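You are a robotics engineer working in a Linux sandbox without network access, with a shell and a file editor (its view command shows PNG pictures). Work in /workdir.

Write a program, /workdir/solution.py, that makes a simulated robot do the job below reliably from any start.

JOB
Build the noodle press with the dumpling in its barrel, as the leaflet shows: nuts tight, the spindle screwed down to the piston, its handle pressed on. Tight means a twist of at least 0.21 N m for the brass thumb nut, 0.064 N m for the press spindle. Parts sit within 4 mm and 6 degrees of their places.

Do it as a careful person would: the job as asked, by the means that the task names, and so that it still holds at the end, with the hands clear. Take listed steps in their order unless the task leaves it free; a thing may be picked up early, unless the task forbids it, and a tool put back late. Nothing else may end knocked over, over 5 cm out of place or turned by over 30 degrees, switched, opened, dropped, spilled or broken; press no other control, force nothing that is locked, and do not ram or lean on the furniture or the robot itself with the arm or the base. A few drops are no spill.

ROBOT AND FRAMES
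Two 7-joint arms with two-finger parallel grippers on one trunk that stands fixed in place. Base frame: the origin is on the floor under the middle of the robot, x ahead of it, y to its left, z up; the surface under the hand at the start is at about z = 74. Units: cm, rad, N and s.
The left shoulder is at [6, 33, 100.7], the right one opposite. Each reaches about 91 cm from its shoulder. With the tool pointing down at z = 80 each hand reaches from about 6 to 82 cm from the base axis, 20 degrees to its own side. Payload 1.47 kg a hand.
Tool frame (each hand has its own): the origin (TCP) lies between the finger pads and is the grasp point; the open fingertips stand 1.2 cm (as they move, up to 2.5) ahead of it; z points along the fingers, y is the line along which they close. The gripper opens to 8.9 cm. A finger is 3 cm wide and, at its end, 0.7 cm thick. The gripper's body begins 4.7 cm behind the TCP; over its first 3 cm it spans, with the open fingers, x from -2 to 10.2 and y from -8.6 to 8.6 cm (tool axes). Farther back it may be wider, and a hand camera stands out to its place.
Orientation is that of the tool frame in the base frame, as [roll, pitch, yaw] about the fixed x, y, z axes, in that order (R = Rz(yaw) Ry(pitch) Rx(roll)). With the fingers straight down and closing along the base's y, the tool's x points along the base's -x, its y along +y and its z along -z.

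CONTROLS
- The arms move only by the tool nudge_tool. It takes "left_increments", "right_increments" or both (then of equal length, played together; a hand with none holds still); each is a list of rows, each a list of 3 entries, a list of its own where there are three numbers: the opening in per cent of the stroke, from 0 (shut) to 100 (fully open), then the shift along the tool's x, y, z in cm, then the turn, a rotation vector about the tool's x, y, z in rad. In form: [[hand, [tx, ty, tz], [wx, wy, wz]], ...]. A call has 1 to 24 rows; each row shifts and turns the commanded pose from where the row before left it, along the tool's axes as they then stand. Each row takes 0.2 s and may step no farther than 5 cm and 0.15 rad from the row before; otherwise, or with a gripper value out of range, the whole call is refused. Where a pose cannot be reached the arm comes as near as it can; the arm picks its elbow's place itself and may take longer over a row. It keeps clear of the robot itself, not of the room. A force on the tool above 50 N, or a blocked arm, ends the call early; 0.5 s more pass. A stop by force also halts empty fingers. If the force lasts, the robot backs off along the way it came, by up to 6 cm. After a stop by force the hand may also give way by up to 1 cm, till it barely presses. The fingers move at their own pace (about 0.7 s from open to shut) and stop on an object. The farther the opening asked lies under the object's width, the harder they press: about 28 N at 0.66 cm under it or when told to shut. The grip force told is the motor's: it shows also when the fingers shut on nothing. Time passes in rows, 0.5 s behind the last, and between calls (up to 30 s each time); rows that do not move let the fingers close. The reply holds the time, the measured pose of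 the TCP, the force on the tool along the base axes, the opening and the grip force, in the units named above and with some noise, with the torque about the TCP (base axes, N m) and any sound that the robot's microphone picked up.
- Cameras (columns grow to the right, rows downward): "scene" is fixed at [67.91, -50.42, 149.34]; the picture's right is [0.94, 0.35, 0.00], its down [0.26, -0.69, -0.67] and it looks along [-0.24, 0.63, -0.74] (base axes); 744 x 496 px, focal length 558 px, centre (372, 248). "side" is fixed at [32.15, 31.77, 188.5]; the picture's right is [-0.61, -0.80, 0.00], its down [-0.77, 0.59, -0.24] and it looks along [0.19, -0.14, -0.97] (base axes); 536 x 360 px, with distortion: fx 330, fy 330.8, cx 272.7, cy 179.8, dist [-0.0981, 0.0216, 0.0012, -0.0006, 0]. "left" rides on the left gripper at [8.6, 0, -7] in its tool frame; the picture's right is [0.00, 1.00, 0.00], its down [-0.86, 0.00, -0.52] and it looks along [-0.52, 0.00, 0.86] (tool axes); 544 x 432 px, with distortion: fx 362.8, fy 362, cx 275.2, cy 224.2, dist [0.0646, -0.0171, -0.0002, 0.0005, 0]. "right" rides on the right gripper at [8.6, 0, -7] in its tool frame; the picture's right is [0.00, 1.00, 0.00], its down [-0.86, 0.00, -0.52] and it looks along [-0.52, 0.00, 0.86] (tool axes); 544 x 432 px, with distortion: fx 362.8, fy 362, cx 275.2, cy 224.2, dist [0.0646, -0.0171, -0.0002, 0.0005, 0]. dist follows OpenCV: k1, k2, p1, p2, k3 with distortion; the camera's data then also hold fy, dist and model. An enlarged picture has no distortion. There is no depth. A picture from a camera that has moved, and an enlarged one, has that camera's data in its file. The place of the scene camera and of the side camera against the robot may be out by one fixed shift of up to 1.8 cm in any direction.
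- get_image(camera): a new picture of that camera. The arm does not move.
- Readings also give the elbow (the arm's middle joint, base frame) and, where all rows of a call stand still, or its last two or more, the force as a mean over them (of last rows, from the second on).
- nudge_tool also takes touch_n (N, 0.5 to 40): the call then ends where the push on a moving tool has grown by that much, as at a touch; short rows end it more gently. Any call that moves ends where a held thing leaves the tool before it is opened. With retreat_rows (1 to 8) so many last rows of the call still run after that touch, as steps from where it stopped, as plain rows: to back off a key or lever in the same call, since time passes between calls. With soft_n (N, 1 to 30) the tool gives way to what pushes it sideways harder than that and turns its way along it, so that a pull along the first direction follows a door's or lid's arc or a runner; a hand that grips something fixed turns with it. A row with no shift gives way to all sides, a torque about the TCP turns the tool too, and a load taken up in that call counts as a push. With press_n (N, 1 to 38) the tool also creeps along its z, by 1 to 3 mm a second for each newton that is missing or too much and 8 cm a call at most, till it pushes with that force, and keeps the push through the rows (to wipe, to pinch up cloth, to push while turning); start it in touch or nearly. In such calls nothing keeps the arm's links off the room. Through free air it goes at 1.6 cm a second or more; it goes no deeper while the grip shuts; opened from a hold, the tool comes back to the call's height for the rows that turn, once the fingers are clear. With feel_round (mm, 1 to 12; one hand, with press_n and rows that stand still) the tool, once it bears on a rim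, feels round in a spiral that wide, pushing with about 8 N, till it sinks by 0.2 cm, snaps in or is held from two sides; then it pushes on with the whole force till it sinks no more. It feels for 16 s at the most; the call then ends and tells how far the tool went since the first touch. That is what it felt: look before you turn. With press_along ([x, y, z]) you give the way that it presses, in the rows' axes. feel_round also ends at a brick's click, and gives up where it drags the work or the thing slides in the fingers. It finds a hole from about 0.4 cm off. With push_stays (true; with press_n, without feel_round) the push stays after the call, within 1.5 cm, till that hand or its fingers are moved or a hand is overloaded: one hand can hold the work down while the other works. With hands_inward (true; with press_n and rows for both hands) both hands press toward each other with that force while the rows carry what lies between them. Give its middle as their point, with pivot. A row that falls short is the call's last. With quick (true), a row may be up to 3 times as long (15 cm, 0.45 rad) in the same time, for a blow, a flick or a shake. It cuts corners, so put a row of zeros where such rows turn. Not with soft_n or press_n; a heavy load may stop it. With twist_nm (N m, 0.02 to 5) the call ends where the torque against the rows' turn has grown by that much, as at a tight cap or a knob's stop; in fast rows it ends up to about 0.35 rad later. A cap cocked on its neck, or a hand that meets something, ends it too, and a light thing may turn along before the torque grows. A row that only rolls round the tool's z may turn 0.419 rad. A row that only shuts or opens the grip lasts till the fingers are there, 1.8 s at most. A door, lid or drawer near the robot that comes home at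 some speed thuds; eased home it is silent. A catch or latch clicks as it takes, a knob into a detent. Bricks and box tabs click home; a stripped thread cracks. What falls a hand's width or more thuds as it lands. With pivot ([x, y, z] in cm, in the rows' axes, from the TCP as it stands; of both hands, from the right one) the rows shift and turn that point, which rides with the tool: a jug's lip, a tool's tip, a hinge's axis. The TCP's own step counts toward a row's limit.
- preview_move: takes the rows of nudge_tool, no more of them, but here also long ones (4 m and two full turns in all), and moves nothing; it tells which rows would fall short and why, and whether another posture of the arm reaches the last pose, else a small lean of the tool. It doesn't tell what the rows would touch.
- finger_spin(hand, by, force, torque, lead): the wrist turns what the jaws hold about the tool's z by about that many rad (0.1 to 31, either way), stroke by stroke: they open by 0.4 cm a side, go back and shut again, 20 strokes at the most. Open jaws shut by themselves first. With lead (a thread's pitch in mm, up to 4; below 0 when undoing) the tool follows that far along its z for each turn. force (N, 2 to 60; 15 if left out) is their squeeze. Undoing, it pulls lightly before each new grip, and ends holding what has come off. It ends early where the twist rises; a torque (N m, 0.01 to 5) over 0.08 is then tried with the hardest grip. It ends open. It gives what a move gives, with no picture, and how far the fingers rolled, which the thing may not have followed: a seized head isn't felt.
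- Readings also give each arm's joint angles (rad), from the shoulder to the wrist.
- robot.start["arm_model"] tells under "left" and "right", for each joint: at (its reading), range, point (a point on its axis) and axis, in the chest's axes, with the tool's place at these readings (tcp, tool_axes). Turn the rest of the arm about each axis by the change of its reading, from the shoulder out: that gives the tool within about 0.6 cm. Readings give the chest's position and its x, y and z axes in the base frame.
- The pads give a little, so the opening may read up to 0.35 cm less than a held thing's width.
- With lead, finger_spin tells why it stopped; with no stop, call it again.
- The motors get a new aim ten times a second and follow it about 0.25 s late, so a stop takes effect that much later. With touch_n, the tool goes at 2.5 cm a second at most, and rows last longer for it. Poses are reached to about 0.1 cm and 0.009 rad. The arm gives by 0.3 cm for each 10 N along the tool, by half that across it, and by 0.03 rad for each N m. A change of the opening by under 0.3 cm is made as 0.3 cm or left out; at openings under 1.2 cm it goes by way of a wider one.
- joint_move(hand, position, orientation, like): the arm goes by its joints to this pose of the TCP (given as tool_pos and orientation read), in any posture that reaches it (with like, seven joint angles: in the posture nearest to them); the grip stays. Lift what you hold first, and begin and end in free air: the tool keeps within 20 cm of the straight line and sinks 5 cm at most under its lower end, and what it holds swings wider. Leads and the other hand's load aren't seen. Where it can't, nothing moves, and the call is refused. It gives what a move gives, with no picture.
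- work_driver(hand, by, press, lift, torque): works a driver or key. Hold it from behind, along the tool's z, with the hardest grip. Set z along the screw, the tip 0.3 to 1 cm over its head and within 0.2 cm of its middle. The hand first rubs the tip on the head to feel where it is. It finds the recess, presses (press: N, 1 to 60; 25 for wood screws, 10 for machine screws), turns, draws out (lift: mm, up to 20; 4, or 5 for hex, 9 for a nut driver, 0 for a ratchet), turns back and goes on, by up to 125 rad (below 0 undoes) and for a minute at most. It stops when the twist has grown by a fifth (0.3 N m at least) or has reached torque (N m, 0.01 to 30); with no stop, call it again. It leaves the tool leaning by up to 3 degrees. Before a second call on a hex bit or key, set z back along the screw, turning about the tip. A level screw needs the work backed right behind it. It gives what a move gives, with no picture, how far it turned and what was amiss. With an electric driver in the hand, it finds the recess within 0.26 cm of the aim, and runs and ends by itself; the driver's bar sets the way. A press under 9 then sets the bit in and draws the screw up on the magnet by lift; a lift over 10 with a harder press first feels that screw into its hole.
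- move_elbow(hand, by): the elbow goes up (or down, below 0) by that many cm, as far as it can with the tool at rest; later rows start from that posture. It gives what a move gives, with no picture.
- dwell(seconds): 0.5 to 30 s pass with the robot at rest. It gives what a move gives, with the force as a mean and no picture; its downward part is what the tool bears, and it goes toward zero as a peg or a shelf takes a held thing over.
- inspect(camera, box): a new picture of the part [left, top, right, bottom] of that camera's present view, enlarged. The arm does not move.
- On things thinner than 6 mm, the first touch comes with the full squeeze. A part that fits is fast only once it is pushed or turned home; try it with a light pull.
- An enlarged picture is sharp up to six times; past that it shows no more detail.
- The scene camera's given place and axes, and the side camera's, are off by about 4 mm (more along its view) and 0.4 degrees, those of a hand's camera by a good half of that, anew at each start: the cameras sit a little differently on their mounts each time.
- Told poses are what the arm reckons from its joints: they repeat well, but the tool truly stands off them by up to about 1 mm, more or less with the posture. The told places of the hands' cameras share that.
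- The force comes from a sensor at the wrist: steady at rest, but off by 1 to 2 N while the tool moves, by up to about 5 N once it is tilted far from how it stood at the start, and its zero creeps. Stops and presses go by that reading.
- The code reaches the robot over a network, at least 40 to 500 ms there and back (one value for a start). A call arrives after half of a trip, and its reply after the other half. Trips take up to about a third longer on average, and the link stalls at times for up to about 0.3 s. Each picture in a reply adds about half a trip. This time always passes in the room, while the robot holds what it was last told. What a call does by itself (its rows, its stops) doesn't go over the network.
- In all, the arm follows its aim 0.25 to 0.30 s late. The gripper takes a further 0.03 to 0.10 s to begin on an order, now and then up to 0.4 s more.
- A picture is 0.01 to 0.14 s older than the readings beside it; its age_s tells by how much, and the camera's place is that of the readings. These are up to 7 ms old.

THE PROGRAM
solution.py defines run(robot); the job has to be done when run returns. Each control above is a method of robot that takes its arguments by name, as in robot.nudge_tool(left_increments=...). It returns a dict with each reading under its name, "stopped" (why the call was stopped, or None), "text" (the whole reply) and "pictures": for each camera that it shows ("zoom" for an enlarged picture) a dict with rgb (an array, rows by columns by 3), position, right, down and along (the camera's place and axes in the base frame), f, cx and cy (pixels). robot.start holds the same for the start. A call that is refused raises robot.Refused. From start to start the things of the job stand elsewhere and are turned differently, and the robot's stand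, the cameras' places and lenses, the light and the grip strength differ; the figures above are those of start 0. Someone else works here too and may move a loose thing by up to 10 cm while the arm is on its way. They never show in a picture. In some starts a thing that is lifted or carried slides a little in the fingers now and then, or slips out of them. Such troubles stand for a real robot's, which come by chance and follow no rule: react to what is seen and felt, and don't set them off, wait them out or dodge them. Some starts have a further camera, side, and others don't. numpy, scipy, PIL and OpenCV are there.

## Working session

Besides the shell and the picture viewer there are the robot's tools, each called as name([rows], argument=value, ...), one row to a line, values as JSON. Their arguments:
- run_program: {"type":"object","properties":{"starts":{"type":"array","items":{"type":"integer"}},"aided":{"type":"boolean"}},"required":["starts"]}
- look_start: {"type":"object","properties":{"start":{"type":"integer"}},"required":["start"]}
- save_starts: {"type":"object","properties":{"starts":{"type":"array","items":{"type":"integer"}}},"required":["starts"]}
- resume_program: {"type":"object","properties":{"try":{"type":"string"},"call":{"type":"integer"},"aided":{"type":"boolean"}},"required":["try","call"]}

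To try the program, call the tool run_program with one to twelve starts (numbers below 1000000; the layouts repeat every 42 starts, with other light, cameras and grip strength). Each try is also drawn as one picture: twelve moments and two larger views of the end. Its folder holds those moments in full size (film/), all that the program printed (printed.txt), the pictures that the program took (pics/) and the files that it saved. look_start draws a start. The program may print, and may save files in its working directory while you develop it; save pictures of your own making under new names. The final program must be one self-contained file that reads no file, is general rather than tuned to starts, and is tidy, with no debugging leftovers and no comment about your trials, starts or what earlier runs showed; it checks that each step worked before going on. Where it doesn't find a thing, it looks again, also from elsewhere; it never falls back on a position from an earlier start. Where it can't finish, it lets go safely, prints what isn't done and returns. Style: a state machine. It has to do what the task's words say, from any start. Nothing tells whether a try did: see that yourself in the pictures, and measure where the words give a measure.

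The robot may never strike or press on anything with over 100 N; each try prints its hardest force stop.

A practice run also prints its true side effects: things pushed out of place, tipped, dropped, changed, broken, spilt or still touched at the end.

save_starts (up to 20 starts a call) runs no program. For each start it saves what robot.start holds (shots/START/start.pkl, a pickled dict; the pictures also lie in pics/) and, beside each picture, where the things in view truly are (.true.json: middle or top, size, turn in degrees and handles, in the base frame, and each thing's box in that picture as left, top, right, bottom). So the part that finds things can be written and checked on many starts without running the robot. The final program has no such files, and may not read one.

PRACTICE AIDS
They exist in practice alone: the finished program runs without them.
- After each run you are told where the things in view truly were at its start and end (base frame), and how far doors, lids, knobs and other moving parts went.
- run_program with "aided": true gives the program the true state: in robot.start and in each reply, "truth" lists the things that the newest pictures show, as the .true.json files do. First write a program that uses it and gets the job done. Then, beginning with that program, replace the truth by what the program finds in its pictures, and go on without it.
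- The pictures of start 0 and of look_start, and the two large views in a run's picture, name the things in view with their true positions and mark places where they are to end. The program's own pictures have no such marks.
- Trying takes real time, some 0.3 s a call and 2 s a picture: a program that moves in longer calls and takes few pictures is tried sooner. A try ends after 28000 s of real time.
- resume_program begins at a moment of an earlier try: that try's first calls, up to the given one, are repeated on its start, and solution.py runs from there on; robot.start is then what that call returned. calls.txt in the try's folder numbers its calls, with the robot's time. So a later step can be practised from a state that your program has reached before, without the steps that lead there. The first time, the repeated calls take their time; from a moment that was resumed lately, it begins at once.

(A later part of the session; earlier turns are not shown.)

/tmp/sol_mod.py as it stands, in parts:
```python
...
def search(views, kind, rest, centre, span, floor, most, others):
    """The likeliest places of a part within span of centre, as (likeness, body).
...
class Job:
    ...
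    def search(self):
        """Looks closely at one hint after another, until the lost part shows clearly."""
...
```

```bash
cd /workdir && sed -n 1,330p src/f_job.py
```

```text
# ----------------------------------------------------------------------------- the job

MOUNT_PLAY = np.array([0.3, 0.3, 0.3, 0.006, 0.006, 0.006])
PATIENCE = 7    # troubles with one part before the job is given up


class State(enum.Enum):
    SURVEY = enum.auto()        # find the trays and all parts
    CHOOSE = enum.auto()        # pick the next part, the hand and the grasp
    REACH = enum.auto()         # bring the hand up to the part
    GRASP = enum.auto()         # take it and lift it
    PUT_DOWN = enum.auto()      # stand it on a tray, to be taken anew
    ALIGN = enum.auto()         # carry it to the press and line it up
    SEAT = enum.auto()          # lower it into its place
    RELEASE = enum.auto()       # let go and draw back
    CHECK = enum.auto()         # see that it sits where it should
    SCREW = enum.auto()         # turn it tight
    PRESS = enum.auto()         # press it on from above
    RECOVER = enum.auto()       # get clear after trouble
    SEARCH = enum.auto()        # find a part that is not where it was
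    FIND_PRESS = enum.auto()    # find the press where it has been moved
    GAUGE = enum.auto()         # feel how far a long part has slid in the fingers
    FINISH = enum.auto()
    GIVE_UP = enum.auto()
    END = enum.auto()


class Job:
    """The state machine: each state is the method of its name, which returns the next state."""

    def __init__(self, robot):
        self.link = Link(robot)
        self.arms = [Arm(self.link, hand) for hand in ("right", "left")]
        self.arm = None         # the one at work; the other is parked
        self.scene = Scene()
        self.todo = [step for step in LEAFLET for _ in range(step.count)]
        self.part = self.plan = None
        self.origin = None      # where the held part was taken
        self.failed = []        # the plans that ran into trouble with this part, once for each trouble

    @property
    def step(self):
        return self.todo[0]

    def run(self, state=State.SURVEY):
        while state is not State.END:
            try:
                state = self.enter(state)
            except Trouble as trouble:
                print(f"{self.step.kind if self.todo else 'at the end'}: {trouble}")
                self.failed.append(self.plan)
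                if state in (State.FINISH, State.GIVE_UP):
                    state = State.END
                elif state is State.SURVEY or len(self.failed) > PATIENCE + 1:
                    state = State.GIVE_UP
                else:
                    state = State.RECOVER

    def enter(self, state):
        return getattr(self, state.name.lower())()

    # ------------------------------------------------------------------ moving and looking

    def park(self, arm):
        if norm(arm.pose.p - arm.parking.p) > 2:
            arm.move(*route(arm, arm.parking, self.scene))

    def travel(self, arm, goal, **options):
        """Moves a hand to goal round everything, with the other one out of the way."""
        if arm is not self.arm:
            if self.arm:
                self.park(self.arm)
            self.arm = arm
        if abs(arm.reading("joint angles")[2]) > 0.9 and not arm.load and norm(goal.p - arm.pose.p) > 15:
            self.park(arm)
            arm.unwind()
        arm.move(*route(arm, goal, self.scene), **options)

    def look_from(self, arm, tool):
        """The views from a tool pose: one, or none if there is no such pose or no way to it."""
        with contextlib.suppress(NoWay):
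            if tool:
                self.travel(arm, tool)
                return [arm.look()]
        return []

    def look_round(self, arm, target, stations):
        """Views of target from (turn, lean, distance) stations, or from this side of those out of reach."""
        views, points = [], self.scene.obstacles(arm.load)
        for turn, lean, distance in stations:
            tools = (arm.viewpoint(target, turn, lean, distance), arm.viewpoint(target, turn / 2, 40, distance))
            usable = (tool for tool in tools if arm.slack([tool])[0] > 0 and room(arm, points, tool) > SAFE)
            views += self.look_from(arm, next(usable, None))
        return views

    def see_press(self, views):
        """Corrects the press's pose as this hand sees it; tells whether it is there."""
        return follow_sliding(views, self.scene.press, 0.2, 5, self.scene.loose) > 0

    # ------------------------------------------------------------------------------ survey

    def survey(self):
        views = {arm: [arm.last_view] for arm in self.arms}
        for arm in self.arms:
            arm.unwind()
        for arm, y in zip(self.arms + self.arms[1:], (-20, 20, 58)):
            views[arm] += self.look_round(arm, np.array([52, y, TRAY]), [(0, 22, 44)])
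        rounds = [[(95, 0, 45), (-95, 0, 45), (0, 30, 40)], [(50, 15, 41), (-50, 15, 41), (140, 0, 45)]]
        for stations in rounds:
            trays = find_trays(sum(views.values(), []), (54, 18), (40, 76))
            for arm in self.arms if trays else ():
                tray = min(trays, key=lambda tray: abs(tray.pose.p[1] - 40 * arm.side))
                views[arm] += self.look_round(arm, tray.pose(TRAY * UP), stations)
            self.take_stock(views)
            if not self.missing():
                return State.CHOOSE
        raise Trouble("not found: " + ", ".join(self.missing()))

    def surveyor(self, point):
        """The arm on whose side of the trays' middle a point lies; the left one has the foot, too."""
        return self.arms[int(point[1] > np.mean([tray.pose.p[1] for tray in self.scene.trays]) - 9)]

    def missing(self):
        found = [body.kind for body in self.scene.bodies]
        return [kind for kind, count in [("foot", 1)] + [(step.kind, step.count) for step in LEAFLET]
                if found.count(kind) < count]

    def take_stock(self, views):
        """Finds the trays and the parts in both hands' views, and corrects the cameras' poses by them."""
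        scene, every = self.scene, sum(views.values(), [])
        scene.loose, scene.press, scene.holders = [], [], []
        for kinds, reach in ((("foot", "dish", "plate", "cup", "barrel", "dumpling", "piston", "yoke", "nut"), 0.7),
                             (("leg", "sleeve", "spindle", "handle"), 0.3)):
            scene.trays = find_trays(every, (54, 18), (40, 76))
            if not scene.trays:
                return
            found = [each for kind in kinds for each in self.candidates(every, kind)]
            for score, body in sorted(found, key=first, reverse=True):
                if score > FAINT and body.kind in self.missing() and scene.is_free(body, 0.15):
                    (scene.press if body.kind == "foot" else scene.loose).append(body)
            for arm in self.arms:
                own = [Group([body], [0.5, 0.5, 0, 0, 0, 0.05 * bool(body.shape.period)])
                       for body in scene.bodies if self.surveyor(body.pose.p) is arm]
                arm.mount = fit(views[arm], own, reach, scene.bodies, MOUNT_PLAY)
        for body in scene.press:
            body.pose = upright(body.pose.p, wrap(body.pose.yaw, THIRD))
        scene.holders = [Body(STANDS[body.kind], upright([*body.pose.p[:2], TRAY]))
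                         for body in scene.loose if body.kind in STANDS]

    def candidates(self, views, kind):
        """Places where the views show a part standing: the foot on the table, the others on the trays."""
        def floor(places):
            depth, tray = self.scene.depth(places), TRAY + 0.1 * (kind in IN_HOLDERS)
            return np.where(depth < -5, TABLE, np.nan) if kind == "foot" else np.where(depth > 1, tray, np.nan)

        most = 2 if kind == "foot" else 4 + STEPS[kind].count
        found = search(views, kind, Pose(), (54, 18), (34, 70), floor, most, self.scene.bodies)
        for _, body in found if kind in IN_HOLDERS else ():
            body.pose = upright(body.pose.p, max(self.scene.trays, key=lambda tray: tray.depth(body.pose.p)).pose.yaw)
        return found

    # --------------------------------------------------------------------- fetching a part

    def choose(self):
        if not self.todo:
            return State.FINISH
        if self.part not in self.scene.loose:
            self.part = min((body for body in self.scene.loose if body.kind == self.step.kind),
                            key=lambda body: norm(body.pose.p - self.scene.press[0].pose.p))
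        planner = plan_righting if self.part.is_toppled else plan_for
        self.plan = planner(self.arms, self.step, self.part, self.scene, list(filter(None, self.failed)))
        return State.REACH

    def reach(self):
        arm, part, scene = self.plan.arm, self.part, self.scene
        arm.grip(self.step.opening)
        for height, step in ((3, 0.3), (0, 0.15)):
            self.travel(arm, self.plan.take.near(part.pose) + height * UP)
            seen = follow_sliding([arm.look()], [part], step, 4, scene.loose + scene.press)
            if seen <= (FAINT if part.kind in IN_HOLDERS or part.is_toppled else CLEAR):
                raise Trouble("it is not where it was")
        return State.GRASP

    def come_in(self, grasp):
        """Brings the open fingers round the part, feeling for anything in their way."""
        arm, near, goal = self.arm, grasp.near(self.part.pose), self.part.pose @ grasp.pose
        arm.follow([near, *arm.between(near, goal, 0.5)], touch_n=7)
        if norm(arm.pose.p - goal.p) > 0.3:
            raise Trouble("the fingers met something on their way in")

    def is_held(self):
        """Whether the part is between the fingers: by the feel, or by sight if it is too soft for that."""
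        arm, step = self.arm, self.step
        if abs(arm.width - step.width) > 0.3 + 0.15 * step.width:
            return False
        return arm.reading("gripper_force") > 0.55 or step.kind == "dumpling" and is_pale([arm.look()], self.part)

    def check_hold(self):
        if not self.is_held():
            raise Trouble("it is not in the fingers")

    def grasp(self):
        arm, self.origin = self.arm, self.part.pose
        self.come_in(self.plan.take)
        arm.grip(self.step.squeeze)
        self.check_hold()
        arm.take(self.part)
        arm.hold.p[1] = self.plan.take.pose.inverse().p[1]
        arm.move(arm.pose + 3.5 * UP, step=0.8)
        self.check_hold()
        return State.PUT_DOWN if self.plan.spot else State.ALIGN

    def see_load(self):
        """Takes a view, and corrects the held part's pose by it: it may have slid down or along the pads."""
        self.check_hold()
        arm, view = self.arm, self.arm.look()
        if self.step.kind == "dumpling":    # squeezed, it no longer has its drawn shape
            return view
        along = polar(1, heading(arm.pose.R[:, 1]) + math.pi / 2)
        slides = [Pose(shift * along) for shift in np.arange(-1.6, 1.7, 0.2)]
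        slides += [Pose(-shift * UP) for shift in np.arange(0.2, self.step.overlap, 0.15) if not self.step.probes]
        play = [0.2, 0.1, 0.1, 0.03, 0.02, 0.003] if self.step.kind == "dish" else [0.2, 0.05, 0.03, 0.003, 0.02, 0.003]
        before = arm.load.pose.R
        track([view], [arm.load], arm.pose, play, slides, 0.2, 0.1, self.scene.press)
        if self.step.kind == "leg" and norm(rotvec(before.T @ arm.load.pose.R)) < 0.022:
            arm.load.pose = Pose(arm.load.pose.p, before)   # seen from above, so small a tilt is unsure
        arm.take(arm.load)
        return view

    def put_down(self):
        arm, part, spot = self.arm, self.part, self.plan.spot
        self.travel(arm, self.plan.tool(spot) + 4.5 * UP)
        self.see_load()
        arm.move(self.plan.tool(spot) + 3.1 * UP)
        arm.creep(-3.6 * UP, 5, 0.15)
        self.let_go()
        if not part.is_toppled:
            part.pose = upright(part.pose.p, part.pose.yaw)
        part.pose = part.pose + (spot(part.shape.skin)[:, 2].min() - part.skin[:, 2].min()) * UP
        self.failed.append(None)
        return State.CHOOSE if len(self.failed) <= PATIENCE else State.GIVE_UP

    def let_go(self):
        """Opens the fingers and draws them back along their axis."""
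        arm = self.arm
        arm.load, arm.asked = None, self.step.opening
        arm.nudge([(STILL, STILL)] * 2 + [(-self.step.back / 4 * UP, STILL)] * 4)

    # ---------------------------------------------------------------------- building it in

    def gap(self):
        """How far the part is above its place."""
        return self.part.pose.p[2] - self.scene.place(self.step).p[2]

    def hover(self, height, aside=Pose()):
        """The tool pose that holds the part that far above where it meets its guide."""
        return self.plan.tool(self.scene.place(self.step) @ aside) + (self.step.entry + height) * UP

    def lower(self, gap, touch, pace):
        """Lowers the held part to that gap, or until it meets that force."""
        if self.gap() > gap:
            self.arm.creep((gap - self.gap()) * UP, touch, pace)
        self.check_hold()

    def see_place(self, view):
        """Corrects the poses of the press and of the part's guides; tells whether the press is there."""
        if not self.see_press([view]):
            return False
        guides, frame = self.scene.guides(self.step), upright(self.scene.press[0].pose.p)
        if guides[0].kind != "foot":
            fit([view], [Group(guides, [0.05, 0.05, 0, 0, 0, 0.002], frame)], 0.25, self.scene.bodies)
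        return True

    def align(self):
        arm, scene, hover = self.arm, self.scene, self.hover(3.5 + self.step.sag)
        shifts = sorted(itertools.product((0, -3), (0, 3, -3, 6, -6), (0, 3)), key=norm)
        tools = [hover + (hover.R @ [x, y, 0] * [1, 1, 0] + z * UP) for x, y, z in shifts]
        self.travel(arm, lookout(arm, tools, scene.aims(self.step), scene) or hover)
        if not self.see_place(self.see_load()):
            return State.FIND_PRESS
        self.travel(arm, self.hover(0.9), step=0.4, touch_n=7)
        view = self.see_load()
        if visible(scene.aims(self.step), view, scene.bodies).mean() > 0.2 and not self.see_place(view):
            raise Trouble("the press does not show")
        return State.SEAT

    def seat(self):
        arm, step = self.arm, self.step
        inside = max(step.entry - 0.9, 0)
        tries = [Pose(), *(Pose(polar(0.16, k * math.pi / 3)) for k in (0, 3, 1, 4, 2, 5))]
        if step.kind in ("leg", "plate", "yoke"):
            tries += [upright(yaw=side * (0.07 if step.kind == "leg" else 0.02)) for side in (1, -1)]
        elif step.kind == "handle":
            tries += [Pose(polar(0.3, k * math.pi / 5)) for k in range(10)]
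        self.link.heard.clear()
        for aside in tries:
            if not arm.follow([self.hover(1.1, aside), self.hover(0.5, aside)], touch_n=7):
                self.lower(inside - 0.1, 5, 0.1)
            self.check_hold()
            if self.gap() < (step.entry + inside) / 2:
                break
        else:
            raise Trouble("it does not go in")
        for _ in range(3):
            if self.gap() > 1:
                self.lower(0.7, 10, 0.5)
        for depth, push in [(0.6 + push / 30, push) for push in step.pushes] or [(0, 4)]:
            self.lower(-depth, push, 0.1)
            if self.gap() < 0.25:
                break
        if not -0.45 < self.gap() < min(max(step.entry - 0.9, 0.45), 3.7):
            raise Trouble("it does not come to rest in its place")
        if step.kind == "leg":
            self.free_peg()
        return State.RELEASE

    def free_peg(self):
        """Turns a leg's square peg to one end of its play and back to the middle, where it does not bind."""
        arm, axis = self.arm, upright(self.part.pose.p)
        arm.follow([axis @ upright(-0.2 * UP, angle) @ axis.inverse() @ arm.pose
                    for angle in (0, 0.1, 0.1, 0.055, 0.055, 0.055)])

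    def release(self):
        scene, part = self.scene, self.part
        self.let_go()
        part.pose = scene.place(self.step)
        if part.kind == "dumpling":
            part.pose.p[2] = scene.built("barrel")[0].pose.p[2]
```

```bash
cd /workdir && sed -n 330,600p src/f_job.py; cat dev/z_debug.py
```

```text
            part.pose.p[2] = scene.built("barrel")[0].pose.p[2]
        scene.loose.remove(part)
        scene.press.append(part)
        return State.CHECK

    def inspect_press(self, aims):
        """Views of the press from where the hand sees the most of some points."""
        arm, stations = self.arm, itertools.product((24, 32), (0, 15, 30, -15), (0, 40, -40, 80, -80, 120, -120))
        tools = [arm.viewpoint(aims.mean(0), turn, lean, distance) for distance, lean, turn in stations]
        tools.sort(key=lambda tool: norm(tool.p - arm.pose.p) + 10 * abs(arm.turn(tool) - arm.turn(arm.pose)))
        return self.look_from(arm, lookout(arm, tools, aims, self.scene)) or [arm.look()]

    def is_snapped(self):
        return self.part.kind == "handle" and "snap" in self.link.heard

    def is_in_place(self, body, views):
        """Whether the views show a part upright in its place; a leg that they miss gets a second look."""
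        found, others = Body(body.kind, body.pose), [other for other in self.scene.bodies if other is not body]
        if body.kind == "leg":
            seen = follow_leaning(views, found, others) or follow_leaning(
                self.look_round(self.arm, body.middle, [(50, 0, 38), (-50, 0, 38)]), found, others)
            return seen > 0 and found.pose.tilt < 0.04
        fit(views, [Group([found], [0.3, 0.3, 0.3, 0.04, 0.04, 0])], 0.5, others)
        if max(likeness([view], [found], others) or 0 for view in views) < LIKELY:
            return False
        if body.kind == "dumpling":
            return is_pale(views[1:], found, in_brass=True)
        off = found.middle - body.middle
        return self.is_snapped() or (norm(off[:2]) < 0.39 and abs(off[2]) < 0.55 and found.pose.tilt < 0.09)

    def check(self):
        part, scene, legs = self.part, self.scene, self.scene.built("leg")
        crown = part.skin[part.shape.skin[:, 2] > part.shape.height - 0.1] + 0.1 * UP
        views = [self.arm.look(), *self.inspect_press(np.r_[crown, *[[leg.top + UP] * 4 for leg in legs]])]
        if not self.see_press(views):
            return State.FIND_PRESS
        for body in legs[::-1] if part.kind == "leg" else [part]:
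            if not self.is_in_place(body, views):
                self.part = body
                scene.press.remove(body)
                scene.loose.append(body)
                raise Trouble("it is not in its place")
        if self.step.thread:
            return State.SCREW
        return State.PRESS if part.kind == "handle" and not self.is_snapped() else self.done()

    def done(self):
        self.todo.pop(0)
        self.failed = []
        return State.CHOOSE

    # ------------------------------------------------------------------------ making it fast

    def screw(self):
        part, step, thread = self.part, self.step, self.step.thread
        arm, run = plan_strokes(self.arms, step, part.pose, self.scene.obstacles(part))
        arm.grip(step.opening)
        self.travel(arm, run[0].near(part.pose))
        if not self.see_press([arm.look()]):
            return State.FIND_PRESS
        self.come_in(run[0])
        home = self.scene.press[0].pose.p[2] + thread.home
        turned, stopped, tight = 0.0, False, False
        while not tight:
            if turned > 70:
                raise Trouble("it does not get tight")
            idle = arm.reading("ft_torque")[2]
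            arm.grip(0)
            self.check_hold()
            before = arm.turn(arm.pose)
            if stopped:
                stopped, tight = False, self.withstands(idle + thread.tight + 0.07)
            else:
                stopped = self.stroke(run, part.pose.p[2] - home < 1.2 * thread.pitch)
            angle = before - arm.turn(arm.pose)
            turned += angle
            part.pose.p[2] = max(home, part.pose.p[2] - angle * thread.pitch / (2 * math.pi))
            if not tight:
                arm.grip(step.opening)
                self.swing_back(run)
        if part.pose.p[2] - home > 0.4 * (step.seat - thread.home):
            raise Trouble("it jams before it is down")
        self.let_go()
        part.pose.p[2] = home
        return self.done()

    def stroke(self, run, slowly):
        """Turns the held part clockwise as far as the wrist goes; tells whether the twist stopped it."""
        arm, thread, span = self.arm, self.step.thread, rad(15) * (len(run) - 1)
        sink, twist = -(0.1 + span * thread.pitch / (4 * math.pi)) * UP, thread.tight + 0.13
        if run[0].lean:
            poses = [self.part.pose @ grasp.pose + sink for grasp in run]
            return arm.follow([pose for a, b in zip([arm.pose, *poses], poses) for pose in arm.between(a, b)],
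                              twist_nm=twist)
        count = math.ceil(span / (0.13 if slowly else 0.3))
        arm.nudge([(sink @ arm.pose.R, STILL)])
        return arm.nudge([(STILL, span / count * UP)] * count, twist_nm=twist)

    def withstands(self, twist):
        """Turns the held part on by small steps; tells whether the twist, read at rest, gets that high."""
        arm, axis = self.arm, upright(self.part.pose.p)
        step = arm.pose.inverse() @ axis @ upright(yaw=-0.1) @ axis.inverse() @ arm.pose
        for _ in range(9):
            arm.nudge([(step.p, rotvec(step.R))])
            if arm.reading("ft_torque")[2] >= twist:
                return True
        return False

    def swing_back(self, run):
        """Brings the open fingers back to the start of a stroke."""
        arm, poses = self.arm, [self.part.pose @ grasp.pose for grasp in reversed(run)]
        if run[0].lean:
            arm.move(*[pose for pose in poses[:-1] if arm.turn(pose) > arm.turn(arm.pose)], poses[-1])
        else:
            angle = arm.turn(poses[-1]) - arm.turn(arm.pose)
            count = max(1, math.ceil(angle / 0.4))
            arm.nudge([(STILL, -angle / count * UP)] * count)
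            arm.follow([poses[-1]])

    def press(self):
        """Presses on the handle's hub with the shut fingers until it snaps on."""
        arm, tools = self.arm, [self.part.pose @ grasp.pose for grasp in grasps(self.step, (0, 10, -10, 20, -20))]
        tools = [Pose(self.part.top + 1.5 * UP - fingertip(0) * tool.R[:, 2], tool.R) for tool in tools]
        arm.grip(0)
        self.travel(arm, next((tool for tool, slack in zip(tools, arm.slack(tools)) if slack > 0), tools[0]))
        if arm.creep(-2.3 * UP, 6, 0.1):
            for force in (22, 30, 38):
                if not self.is_snapped():
                    arm.press_down(force)
        arm.move(arm.pose + 4 * UP)
        arm.grip(self.step.opening)
        if not self.is_snapped():
            raise Trouble("it does not snap on")
        return State.CHECK

    # ----------------------------------------------------------------------------- trouble

    def recover(self):
        arm, part, step, scene = self.arm, self.part, self.step, self.scene
        over = arm.load and norm((part.pose.p - scene.place(step).p)[:2]) < 1.5
        if arm.load and self.is_held():
            if over and self.gap() < step.entry + 3:
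                arm.move(arm.pose + (step.entry + 3.5 - self.gap()) * UP, step=0.8)
            if len(self.failed) > PATIENCE:
                return State.GIVE_UP
            if not step.probes and self.failed.count(self.plan) > 1:
                self.plan = Plan(arm, self.plan.take, self.plan.take, self.origin)
            return State.PUT_DOWN if self.plan.spot else State.GAUGE if step.probes and over else State.ALIGN
        if over:
            return State.RELEASE
        if arm.load:
            arm.load, part.pose = None, upright([*part.pose.p[:2], TRAY], part.pose.yaw)
        if clearance(scene.obstacles(), arm.pose, arm.width) < SAFE:
            self.let_go()
        if len(self.failed) > PATIENCE:
            return State.GIVE_UP
        return State.CHECK if part in scene.press else State.SEARCH

    def search(self):
        """Looks closely at one hint after another, until the lost part shows clearly."""
        best = (LIKELY, None)
        for spot in self.hints():
            best = max([best, *self.sightings(self.look_closely(spot), spot, 3)], key=first)
            if best[0] > CLEAR:
                break
        if not best[1]:
            raise Trouble("it is nowhere to be seen")
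        self.part.pose = best[1].pose
        return State.CHOOSE

    def searcher(self, spot):
        """The arm that is nearest to a spot, with its fingers out of the picture."""
        arm = min(self.arms, key=lambda arm: norm(spot - arm.shoulder))
        arm.grip(STROKE)
        return arm

    def hints(self):
        """Spots where the lost part may be: round where it was last, then round the trays and the press."""
        part, scene, tried = self.part, self.scene, []
        for pose, span in [(part.pose, 16), *((each.pose, 26) for each in scene.trays + scene.press[:1])]:
            centre = np.array([*pose.p[:2], TRAY])
            views = self.look_round(self.searcher(centre), centre, [(70, 10, 42), (-70, 10, 42), (0, 30, 40)])
            found = sorted(self.sightings(views, centre, span), key=first, reverse=True)
            spots = [body.middle for score, body in found if score > FAINT]
            if part.kind == "nut":
                spots[:0] = brassy_spots(views, centre, span, [body for body in scene.bodies if body is not part])
            fresh = (spot for spot in spots if all(norm(spot - other) > 2.5 for other in tried))
            for spot in itertools.islice(fresh, 3):
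                tried.append(spot)
                yield spot

    def look_closely(self, spot):
        """Views of a spot from two sides, from as near as the part's size and the things round it allow."""
        arm, shape, views = self.searcher(spot), self.part.shape, []
        near, aims = 15 + max(2 * shape.radius, shape.height), spot + [polar(1, angle, 0.5) for angle in range(6)]
        for side in (1, -1):
            stations = itertools.product((0, 6, 14), (0, 15, 30, -15), (50, 20, 90, 130))
            tools = [arm.viewpoint(spot, side * turn, lean, near + more) for more, lean, turn in stations]
            views += self.look_from(arm, lookout(arm, tools, aims, self.scene))
        return views

    def sightings(self, views, centre, span):
        """Where the lost part may be round centre, standing, lying, propped up or stuck: (likeness, body)."""
        part, scene, found = self.part, self.scene, []
        scene.loose.remove(part)
        for rest in (part.shape.resting(rad(tilt)) for tilt in (0, *self.step.falls)):
            for flat, body in search(views, part.kind, rest, centre, (span, span), scene.floor, 5, scene.bodies):
                askew = Body(part.kind, body.pose)
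                propped = follow_leaning(views, askew, scene.bodies) and follow_leaning(views, askew, scene.bodies)
                doubt = 0.05 * body.is_toppled + (propped > flat) * np.clip(scene.sunk(askew) - 0.1, 0, 0.2)
                score, body = max((flat, body), (propped - 0.05, askew), key=first)
                if scene.is_free(body, -0.5 if score > 0.6 else -0.1):
                    found.append((score - doubt, body))
        stuck = Body(part.kind, part.pose)
        if (score := follow_leaning(views, stuck, scene.bodies)) > CLEAR:
            found.append((score, stuck))
        scene.loose.append(part)
        return found

    def find_press(self):
        scene = self.scene
        views = self.look_round(self.arm, scene.press[0].pose.p, [(0, 20, 48), (60, 10, 48), (-60, 10, 48)])
        for step, count in ((0.8, 15), (0.4, 3)):
            follow_sliding(views, scene.press, step, count, scene.loose)
        raise Trouble("the press has been moved" if self.see_press(views) else "the press is nowhere to be seen")

    def gauge(self):
        arm, step, place = self.arm, self.step, self.scene.place(self.step)
        arm.hold = self.plan.take.pose.inverse()
        points, spots = self.scene.obstacles(arm.load), [place @ Pose(probe) for probe in step.probes]
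        spot = max(spots, key=lambda spot: clearance(points, self.plan.tool(spot), arm.width))
        self.travel(arm, self.plan.tool(spot) + (step.entry + 3.5) * UP)
        if not arm.creep(-(step.entry + 4) * UP, 5, 0.12):
            raise Trouble("its lower end meets nothing")
        self.check_hold()
        arm.load.pose = arm.load.pose + (spot.p[2] - arm.load.pose.p[2]) * UP
        arm.take(arm.load)
        arm.move(arm.pose + (step.entry + 3.5) * UP)
        return State.ALIGN

    # ----------------------------------------------------------------------------- the end

    def finish(self):
        print("The noodle press is built.")
        for arm in self.arms:
            self.park(arm)
        return State.END

    def give_up(self):
        print("Not done:", ", ".join(step.kind for step in self.todo))
        arm = self.arm
        if arm and arm.load:
            with contextlib.suppress(Trouble):
                self.travel(arm, self.origin @ arm.hold.inverse() + 4.5 * UP)
            arm.creep((TABLE - 0.5 - arm.load.pose.p[2]) * UP, 5, 0.2)
            self.let_go()
        for arm in self.arms:
            self.park(arm)
        return State.END


def run(robot):
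    Job(robot).run()


# ======================= development wrapper =======================
import io, pickle, base64, time, traceback, zlib
np.set_printoptions(suppress=True, precision=2, linewidth=200)
_G = globals()
class _P(pickle.Pickler):
    def persistent_id(s, o):
        if isinstance(o, type) and _G.get(o.__name__) is o and o is not Rotation: return ('c', o.__name__)
        if isinstance(o, Link): return ('l', 0)
        if isinstance(o, np.ndarray) and o.size > 200000: return ('n', 0)
        if isinstance(o, Step): return ('s', o.kind)
def _dumps(o):
    b = io.BytesIO(); _P(b).dump(o); return b.getvalue()
def _loads(b, link):
    class U(pickle.Unpickler):
        def persistent_load(s, i): return _G[i[1]] if i[0] == 'c' else link if i[0] == 'l' else None if i[0] == 'n' else STEPS[i[1]]
    return U(io.BytesIO(b)).load()
_D = dict(n=0, job=None, state=None, snaps=[], looks=[], log=None, pics=0, truth=[])
def _log(*a):
    if _D['log'] is None: _D['log'] = open('log.txt', 'w')
    print(*a, file=_D['log'], flush=True)
_call0 = Link.call
def _call(self, control, **k):
    try: r = _call0(self, control, **k)
    finally: _D['n'] += 1
    hand = k.get('hand') or k.get('camera') or ('left' if 'left_increments' in k else 'right' if 'right_increments' in k else (_D['job'].arm.hand if _D['job'].arm else 'left'))
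    opts = {a: (np.round(b, 2).tolist() if not isinstance(b, (str, bool)) else b) for a, b in k.items() if 'incre' not in a and a not in ('hand', 'camera', 'press_along', 'like', 'orientation', 'position')}
    rows = k.get(hand + '_increments')
    extra = [l for l in r['text'].split('\n') if not l.startswith(('clock', 'left_', 'right_', 'chest', 'left joints', 'right joints', 'picture'))]
    if hand in ('left', 'right'):
        g = lambda n: np.array(r[f'{hand}_{n}'])
        _log(f"   #{_D['n']} [{r['clock']:.1f}] {hand[0].upper()} {control[:5]} {len(rows) if rows else ''} {opts or ''} p{g('tool_pos')} f{g('ft_force')} t{g('ft_torque')} w{g('width')} g{g('gripper_force')} q{g('joint angles')[[2,3,6]]}", ' | '.join(extra)[:200] if control != 'get_image' else '')
    if control == 'get_image': _D['pics'] += 1; _D['truth'] = r.get('truth', [])
    return r
Link.call = _call
_look0 = Arm.look
def _look(self):
    v = _look0(self); job = _D['job']
    _D['looks'].append(dict(n=_D['n'], pic=_D['pics'], hand=self.hand, state=_D['state'].name, job=zlib.compress(_dumps(job)), p=self.pose.p, R=self.pose.R, width=self.width, truth=_D['truth']))
    if job.todo and _D['state'].name != 'SURVEY':
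        for t in _D['truth']:
            if t['name'].endswith(job.step.kind) and job.part and norm(np.array(t['centre']) - job.part.middle) < 6:
                _log('      TRUE', t['name'], t['centre'], t['yaw'], t['tilt'], t['foot_top_z'])
    return v
Arm.look = _look
_fit0 = fit
def fit(views, groups, reach, others=(), mount_play=np.zeros(6)):
    before = [g.bodies[0].pose for g in groups]
    x = _fit0(views, groups, reach, others, mount_play)
    if _D['state'].name not in ('SURVEY', 'SEARCH') and not _D.get('quiet'):
        for g, b in zip(groups, before):
            o = g.bodies[0]; l = likeness(views, g.bodies, others)
            _log(f"      fit {o.kind}{'+' if len(g.bodies) > 1 else ''} d{o.pose.p - b.p} r{rotvec(o.pose.R @ b.R.T) * 57.3} -> {o.pose.p} top {o.top} yaw {o.pose.yaw * 57.3:.1f} like {l if l is None else round(l, 2)}")
    return x
_track0 = track
def track(views, bodies, *a):
    b = bodies[0].pose; _D['quiet'] = True
    l = _track0(views, bodies, *a); _D['quiet'] = False; o = bodies[0]
    _log(f"      track {o.kind}{'+' if len(bodies) > 1 else ''} d{o.pose.p - b.p} r{rotvec(o.pose.R @ b.R.T) * 57.3} -> {o.pose.p} yaw {o.pose.yaw * 57.3:.1f} like {l:.2f}")
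    if norm(o.pose.p - b.p) > 0.5: _log(f"  jump {o.kind} {o.pose.p - b.p} in {_D['state'].name} (call {_D['n']})")
    return l
_enter0 = Job.enter
def _save():
    pickle.dump(dict(snaps=_D['snaps'], looks=_D['looks']), open('state.pkl', 'wb'))
def _enter(self, state):
    _D['state'] = state
    _D['snaps'].append((_D['n'], state.name, self.todo[0].kind if self.todo else '', zlib.compress(_dumps(self))))
    if STOP and state.name == STOP[0] and len(self.todo) <= STOP[1] and 'experiment' in _G: experiment(self); return State.END
    if STOP and state.name == STOP[0] and len(self.todo) <= STOP[1]: return State.FINISH if STOP[0] != 'FINISH' else State.END
    p = self.plan
    _log(f"{state.name} {self.todo[0].kind if self.todo else ''} call {_D['n']} t {self.link.reply['clock']:.0f}", f"{p.arm.hand} lean {p.take.lean} facing {p.take.facing*57.3:.0f}->{p.put.facing*57.3:.0f} {'relay' if p.spot else ''}" if state.name == 'REACH' else '')
    try:
        nxt = _enter0(self, state)
    except Trouble as e:
        _log('TROUBLE', e); print(f"  (call {_D['n']}, {state.name})"); _D['troubles'] = _D.get('troubles', 0) + 1
        if _D['troubles'] > MAXTROUBLE: return State.END
        raise
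    finally:
        _save()
    if state.name == 'SURVEY':
        _log('mounts', [a.mount.round(3).tolist() for a in self.arms])
        for b in self.scene.loose + self.scene.press: _log('   ', b.kind, b.pose.p, round(b.pose.yaw * 57.3, 1))
    if state.name == 'SEAT':
        _log(f'      gap {self.gap():.2f}')
        if _D['n'] - _D['snaps'][-1][0] > 5: print(f"  long seat {self.step.kind} (call {_D['n']})")
    return nxt
Job.enter = _enter
def run(robot):
    try:
        if RESUME:
            link = Link(robot); n, state, blob = RESUME
            job = _loads(zlib.decompress(base64.b64decode(blob)), link); _D['n'] = n; _D['job'] = job; _D['state'] = State[state]
            if 'experiment' in _G: return experiment(job)
            job.run(State[state])
        else:
            _D['job'] = job = Job(robot); job.run()
        print('clock', job.link.reply['clock'], 'calls', _D['n'], 'left to do', len(job.todo))
    except Exception:
        print(traceback.format_exc()); _log(traceback.format_exc())
```

```bash
cd /workdir && ls runs/052_start98 && cat runs/052_start98/printed.txt | head -30 && grep -n "TROUBLE" runs/052_start98/log.txt | head -3 && cat tools/lg.sh
```

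```text
calls.txt
film
film.png
log.txt
pics
printed.txt
solution.py
state.pkl
  long seat leg (call 80)
  (call 94, ALIGN)
leg: the right hand fell short: stopped in row 5 (right hand): the held thing left the tool; the commanded pose is now the measured one
  (call 140, SEARCH)
leg: it is nowhere to be seen
  (call 195, SEARCH)
leg: it is nowhere to be seen
  (call 255, SEARCH)
leg: it is nowhere to be seen
  (call 302, SEARCH)
leg: it is nowhere to be seen
  (call 349, SEARCH)
leg: it is nowhere to be seen
  (call 396, SEARCH)
leg: it is nowhere to be seen
  (call 443, SEARCH)
leg: it is nowhere to be seen
Not done: leg, leg, plate, cup, barrel, dumpling, piston, sleeve, sleeve, sleeve, yoke, nut, nut, nut, spindle, handle
clock 1201.5 calls 444 left to do 16
154:TROUBLE the right hand fell short: stopped in row 5 (right hand): the held thing left the tool; the commanded pose is now the measured one
248:TROUBLE it is nowhere to be seen
354:TROUBLE it is nowhere to be seen
#!/bin/bash
# lg.sh RUN FROMCALL TOCALL
awk -v a=${2:-0} -v b=${3:-99999} '/^   #[0-9]+/{n=substr($1,2)+0} n>=a&&n<=b' /workdir/runs/$1/log.txt | sed -e "s/; the commanded pose now lies on the row's line, as far along as the tool got//" -e 's/the force on the tool changed by as much as was asked/TOUCH/' -e 's/; the commanded pose is now the measured one//' -e 's/  */ /g' -e 's/\[ /[/g' -e 's/ \]/]/g' -e 's/(\(left\|right\) hand)//' -e "s/'//g"| grep -v "get_i"
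```

```bash
cd /workdir && bash tools/lg.sh 052_start98 60 100 | cut -c1-260
```

```text
 track leg d[0.02 -0.06 -0.02] r[-0.23 -0.47 -0.01] -> [63.45 14.85 78.13] yaw -0.0 like 0.67
 track foot+ d[-0.02 -0.01 -0.] r[0. 0. 0.01] -> [56.26 14.96 74.] yaw -0.0 like 0.76
SEAT leg call 60 t 155 
 #61 [157.3] L nudge 2 {touch_n: 7} p[63.13 15.18 94.32] f[0.2 0. -1.4] t[0. 0.04 0.] w0.8 g27.7 q[0.05 1.85 -0.27] 
 #62 [160.7] L nudge 16 {touch_n: 5} p[63.21 15.09 93.63] f[0.7 0. -0.3] t[-0.09 0.02 -0.02] w0.8 g27.6 q[0.05 1.85 -0.27] stopped in row 13 : TOUCH
 #63 [162.4] L nudge 2 {touch_n: 7} p[63.18 15.15 94.28] f[0.3 0. -1.7] t[0. 0.04 0.] w0.8 g27.6 q[0.05 1.84 -0.27] 
 #64 [165.8] L nudge 15 {touch_n: 5} p[63.14 15.16 93.64] f[0.4 -0.4 0.2] t[-0.07 0.05 -0.01] w0.8 g28.0 q[0.06 1.86 -0.28] stopped in row 12 : TOUCH
 #65 [167.4] L nudge 2 {touch_n: 7} p[62.95 15.24 94.28] f[0.3 0. -1.5] t[0. 0.05 0.] w0.8 g27.6 q[0.05 1.85 -0.27] 
 #66 [170.8] L nudge 15 {touch_n: 5} p[63.01 15.18 93.61] f[0.5 -0.4 0.5] t[-0.06 0.02 -0.01] w0.8 g28.0 q[0.06 1.86 -0.27] stopped in row 12 : TOUCH
 #67 [172.5] L nudge 2 {touch_n: 7} p[63.12 15.34 94.26] f[0.3 0. -1.7] t[0. 0.04 0.01] w0.8 g27.5 q[0.06 1.85 -0.28] 
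 #68 [175.4] L nudge 15 {touch_n: 5} p[63.18 15.31 93.88] f[0.5 -0.1 0.1] t[-0.03 0.01 0.] w0.8 g27.7 q[0.06 1.85 -0.28] stopped in row 10 : TOUCH
 #69 [177.0] L nudge 2 {touch_n: 7} p[62.94 15.07 94.36] f[0.3 0.1 -1.5] t[-0.01 0.05 0.] w0.8 g28.0 q[0.06 1.85 -0.27] 
 #70 [180.4] L nudge 16 {touch_n: 5} p[62.94 15.11 93.62] f[0.5 0.4 0.5] t[0.05 0.01 -0.01] w0.8 g28.0 q[0.06 1.86 -0.27] stopped in row 12 : TOUCH
 #71 [182.1] L nudge 2 {touch_n: 7} p[62.95 15.24 94.33] f[0.4 0.2 -1.6] t[-0.02 0.05 0.] w0.8 g27.9 q[0.06 1.85 -0.27] 
 #72 [185.6] L nudge 16 {touch_n: 5} p[63.03 15.18 93.63] f[0.4 -0.1 0.3] t[-0.04 0.03 -0.01] w0.8 g28.0 q[0.06 1.86 -0.27] stopped in row 13 : TOUCH
 #73 [187.3] L nudge 2 {touch_n: 7} p[63.08 15.11 94.28] f[0.2 0.1 -1.2] t[-0.01 0.05 0.01] w0.8 g28.0 q[0.06 1.85 -0.27] 
 #74 [190.6] L nudge 15 {touch_n: 5} p[63.14 15.11 93.62] f[0.4 -0.1 0.3] t[0. 0.03 -0.01] w0.8 g28.2 q[0.06 1.86 -0.27] stopped in row 12 : TOUCH
 #75 [192.3] L nudge 2 {touch_n: 7} p[63.06 15.18 94.3] f[0.3 0. -1.8] t[-0.01 0.03 0.01] w0.8 g27.9 q[0.04 1.85 -0.18] 
 #76 [195.5] L nudge 15 {touch_n: 5} p[63.07 15.15 93.66] f[0.6 -0.2 0.3] t[-0.04 0.03 0.] w0.8 g28.2 q[0.05 1.86 -0.18] stopped in row 11 : TOUCH
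 #77 [197.1] L nudge 2 {touch_n: 7} p[63.03 15.19 94.27] f[0.3 0.1 -1.4] t[-0.01 0.05 0.] w0.8 g27.9 q[0.08 1.84 -0.36] 
 #78 [201.1] L nudge 15 {touch_n: 5} p[63.11 15.16 92.92] f[0.2 -0.1 -0.4] t[0.02 0.07 0.] w0.8 g27.4 q[0.08 1.86 -0.36] 
 #79 [204.4] L nudge 16 {touch_n: 4} p[63.15 15.12 92.2] f[0.7 -0.4 0.4] t[0.01 0.05 0.01] w0.8 g28.1 q[0.08 1.87 -0.36] stopped in row 12 : TOUCH
 #80 [206.5] L nudge 6 p[63.13 15.05 92.2] f[1.2 -0.9 3.] t[-0.1 -0.02 0.02] w0.8 g27.6 q[0.07 1.88 -0.28] 
 gap 0.09
RELEASE leg call 80 t 206 
 #81 [209.9] L nudge 6 p[61.16 16.28 100.39] f[0.5 -0.2 -0.1] t[0.03 0.07 0.01] w5.53 g0.1 q[0.07 1.83 -0.29] 
CHECK leg call 81 t 210 
 #83 [212.8] L nudge 6 p[60.07 15.96 109.44] f[0.4 -0.1 0.] t[0.02 0.06 0.01] w5.53 g0.1 q[0.07 1.98 -0.01] 
 track foot+ d[-0. -0.01 -0.] r[0. 0. -0.02] -> [56.25 14.94 74.] yaw -0.1 like 0.74
 track leg d[-0.03 -0. 0.12] r[0. 0.18 0.] -> [63.43 14.93 75.62] yaw -0.1 like 0.64
CHOOSE leg call 84 t 213 
REACH leg call 84 t 213 right lean 15 facing 300->300 
 #85 [215.9] R nudge 1 p[44.01 -58.92 110.] f[-0.3 0.2 0.1] t[-0.02 -0.05 -0.01] w5.47 g0.0 q[-0.42 1.72 0.02] 
 #86 [219.7] L nudge 14 p[43.82 58.96 110.2] f[0.2 0.2 0.3] t[-0.03 0.03 0.01] w5.53 g0.1 q[-0.37 1.72 0.02] 
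 #87 [223.8] R nudge 16 p[65.96 -8.81 102.37] f[0. 0.4 -0.1] t[-0.08 0. 0.] w5.47 g0.0 q[0.08 1. 1.56] 
 track leg d[-0.06 -0.03 0.] r[0. 0. 0.] -> [67.21 -11.05 74.5] yaw 0.0 like 0.53
 #89 [226.2] R nudge 3 p[65.96 -8.95 99.46] f[-0.4 0.2 0.3] t[-0.02 -0.05 0.01] w5.47 g0.1 q[0.07 1.11 1.59] 
 track leg d[0. 0.02 0.] r[0. 0. 0.] -> [67.21 -11.03 74.5] yaw 0.0 like 0.48
GRASP leg call 90 t 226 
 #91 [231.6] R nudge 19 {touch_n: 7} p[67.11 -10.75 91.01] f[-0.2 0.3 0.1] t[-0.05 -0.03 0.01] w5.47 g0.1 q[0.06 1.3 1.61] 
 #92 [233.2] R nudge 1 p[67.11 -10.77 91.] f[-0.2 0.3 0.1] t[-0.06 -0.03 0.] w0.8 g28.3 q[0.06 1.3 1.61] 
 #93 [235.1] R nudge 5 p[67.15 -10.78 94.55] f[-0.2 0.1 -1.3] t[0. -0.02 -0.01] w0.8 g28.3 q[0.06 1.23 1.58] 
ALIGN leg call 93 t 235 
 #94 [236.9] R nudge 18 p[65.26 -6.15 99.47] f[-0.4 0.1 0.4] t[-0.02 -0.05 0.] w0.0 g18.3 q[0.12 1.22 1.34] stopped in row 5 : the held thing left the tool
TROUBLE the right hand fell short: stopped in row 5 : the held thing left the tool
RECOVER leg call 94 t 237 
SEARCH leg call 94 t 237 
 #95 [238.6] R nudge 1 p[65.26 -6.14 99.48] f[-0.1 0.4 0.3] t[-0.06 -0.02 -0.01] w8.88 g0.1 q[0.12 1.22 1.34] 
 #96 [243.2] R nudge 18 p[61. -13.69 104.96] f[-0.6 0.2 -0.3] t[0. -0.08 -0.06] w8.88 g0.1 q[0.25 1.97 -1.28] 
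 #98 [246.9] R nudge 11 p[56.98 -4.74 105.06] f[-0.7 0.3 0.6] t[-0.03 -0.03 -0.03] w8.88 g0.0 q[0.7 1.97 1.3] 
 #100 [250.1] R nudge 8 p[62.52 -7.59 104.02] f[-0.4 0.3 0.4] t[-0.06 -0.02 -0.03] w8.88 g0.0 q[0.69 1.89 0.12] 
```

View /workdir/runs/052_start98/film.png

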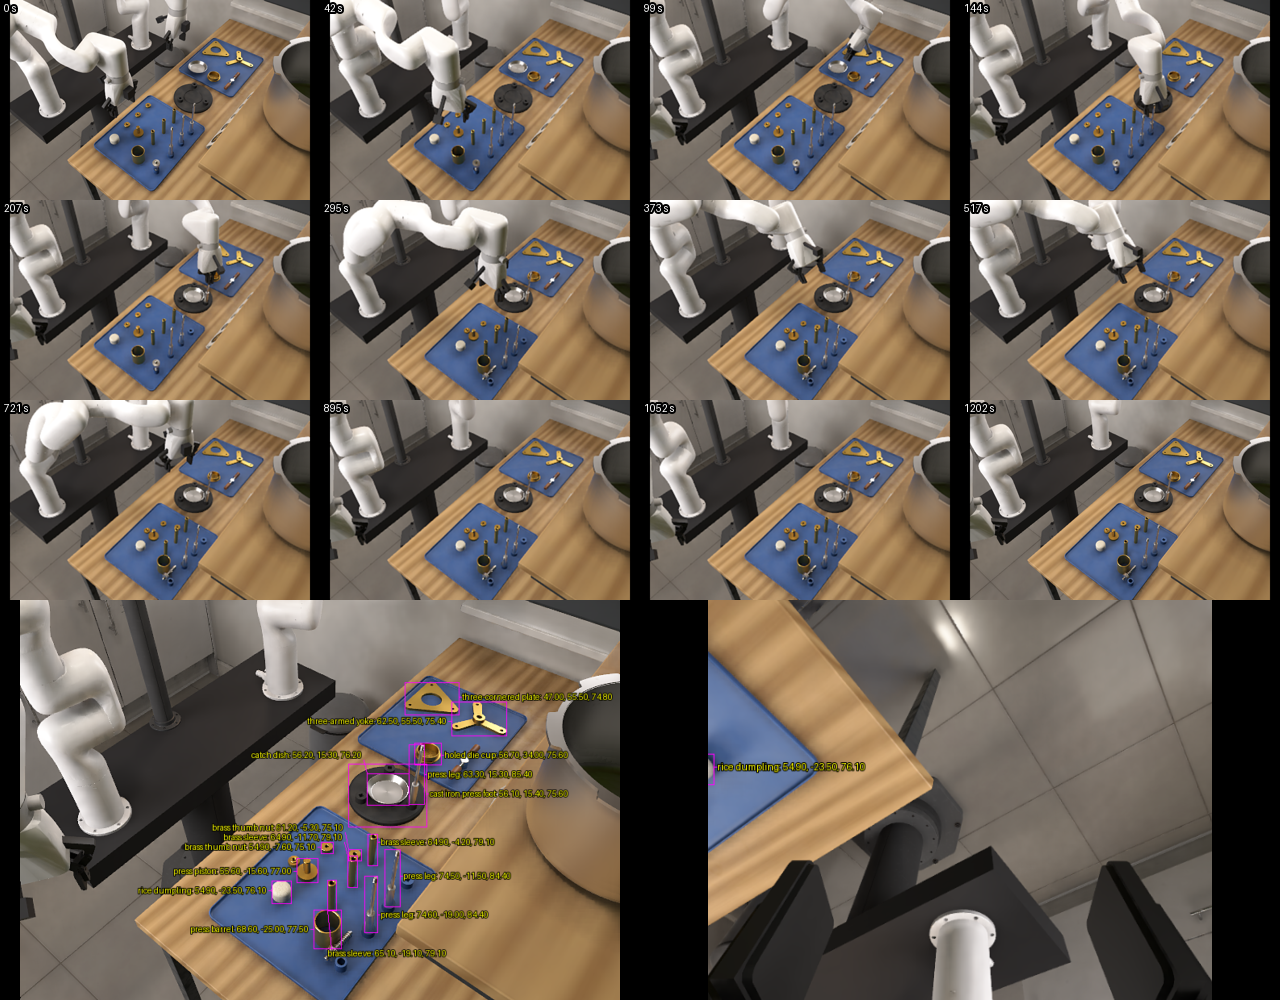

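```bash
cd /workdir && python3 - <<'E'
import glob,re,os
rows=[]
for d in sorted(glob.glob('runs/*')):
    f=d+'/log.txt'
    if not os.path.exists(f): continue
    L=open(f).read().split('\n')
    st=''; z0=None; p0=None
    end=[l for l in open(d+'/printed.txt').read().split('\n') if 'built' in l or 'Not done' in l]
    for i,l in enumerate(L):
        if re.match(r'^[A-Z_]+ ',l) and not l.startswith('TROUBLE'): st=l
        m=re.search(r'#(\d+) \[([\d.]+)\].* p\[([^\]]*)\].* w([\d.]+) g([\d.]+)',l)
        if m and st.startswith('GRASP') and ' nudge 1 ' in l: p0=[float(x) for x in m.group(3).split()]; t0=float(m.group(2))
        if 'left the tool' in l and m and p0:
            p=[float(x) for x in m.group(3).split()]
            print(os.path.basename(d), ' '.join(st.split()[:2]), '#'+m.group(1), 'dz %.1f dxy %.1f dt %.1f'%(p[2]-p0[2], ((p[0]-p0[0])**2+(p[1]-p0[1])**2)**.5, float(m.group(2))-t0), (end or [''])[0][:30])
E
```

```text
030_start25 GRASP piston #237 dz 3.6 dxy 0.0 dt 1.6 The noodle press is built.
030_start3 GRASP dumpling #190 dz 0.0 dxy 0.0 dt 0.0 
030_start3 GRASP dumpling #195 dz 0.0 dxy 0.0 dt 0.0 
030_start3 GRASP dumpling #264 dz 0.0 dxy 0.0 dt 0.0 
032_start11 GRASP dumpling #205 dz 0.0 dxy 0.0 dt 0.0 The noodle press is built.
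032_start12 GRASP dumpling #223 dz 0.0 dxy 0.0 dt 0.0 The noodle press is built.
032_start2 GRASP handle #629 dz 3.2 dxy 0.1 dt 1.5 The noodle press is built.
032_start31 GRASP dumpling #209 dz 0.0 dxy 0.0 dt 0.0 The noodle press is built.
032_start6 GRASP dumpling #194 dz 0.0 dxy 0.0 dt 0.0 The noodle press is built.
032_start8 SEAT dumpling #201 dz 14.7 dxy 45.6 dt 16.9 The noodle press is built.
033_start3 GRASP dish #36 dz 3.5 dxy 0.1 dt 1.8 
041_start29 GRASP nut #316 dz 3.5 dxy 0.0 dt 1.6 The noodle press is built.
041_start29 GRASP nut #335 dz 3.0 dxy 0.1 dt 1.4 The noodle press is built.
041_start30 GRASP nut #489 dz 3.4 dxy 0.0 dt 1.5 The noodle press is built.
041_start32 GRASP dumpling #193 dz 0.0 dxy 0.0 dt 0.0 The noodle press is built.
041_start38 GRASP cup #167 dz 3.5 dxy 0.1 dt 1.9 The noodle press is built.
041_start38 GRASP dumpling #227 dz 0.5 dxy 0.0 dt 0.7 The noodle press is built.
041_start38 ALIGN yoke #332 dz 10.6 dxy 7.4 dt 3.3 The noodle press is built.
045_start21 ALIGN dish #37 dz 8.1 dxy 20.3 dt 4.1 Not done: dish, leg, leg, leg,
045_start33 ALIGN dish #37 dz 8.1 dxy 20.6 dt 4.4 
047_start84 ALIGN dumpling #183 dz 23.2 dxy 44.0 dt 6.2 Not done: nut, nut, spindle, h
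047_start84 ALIGN nut #417 dz 23.5 dxy 14.1 dt 5.0 Not done: nut, nut, spindle, h
047_start84 ALIGN nut #492 dz 25.3 dxy 23.7 dt 4.9 Not done: nut, nut, spindle, h
047_start86 GRASP plate #121 dz 3.5 dxy 0.1 dt 1.4 The noodle press is built.
047_start86 GRASP nut #407 dz 3.3 dxy 0.1 dt 1.4 The noodle press is built.
047_start89 GRASP dumpling #179 dz 0.0 dxy 0.0 dt 0.0 The noodle press is built.
047_start92 GRASP dumpling #183 dz 0.0 dxy 0.0 dt 0.0 The noodle press is built.
047_start92 GRASP dumpling #184 dz 0.5 dxy 0.0 dt 0.9 The noodle press is built.
047_start92 GRASP dumpling #205 dz 0.0 dxy 0.0 dt 0.0 The noodle press is built.
047_start93 GRASP dumpling #182 dz 0.0 dxy 0.0 dt 0.0 The noodle press is built.
051_start2 ALIGN dish #81 dz 7.6 dxy 26.2 dt 7.0 Not done: cup, barrel, dumplin
051_start4 GRASP dish #35 dz 3.5 dxy 0.0 dt 2.0 Not done: leg, leg, leg, plate
051_start7 PUT_DOWN sleeve #322 dz 16.9 dxy 7.6 dt 52.6 Not done: sleeve, sleeve, slee
051_start8 GRASP dumpling #182 dz 2.7 dxy 0.1 dt 1.3 Not done: nut, spindle, handle
052_start100 ALIGN plate #118 dz 24.3 dxy 21.8 dt 4.3 The noodle press is built.
052_start100 ALIGN barrel #224 dz 12.8 dxy 0.1 dt 3.1 The noodle press is built.
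052_start100 GRASP spindle #624 dz 3.4 dxy 0.0 dt 1.8 The noodle press is built.
052_start101 ALIGN piston #225 dz 13.4 dxy 20.8 dt 4.2 The noodle press is built.
052_start106 GRASP dumpling #179 dz 0.0 dxy 0.0 dt 0.0 The noodle press is built.
052_start96 ALIGN handle #607 dz 3.5 dxy 0.1 dt 2.3 The noodle press is built.
052_start98 ALIGN leg #94 dz 8.5 dxy 5.0 dt 3.7 Not done: leg, leg, plate, cup
```

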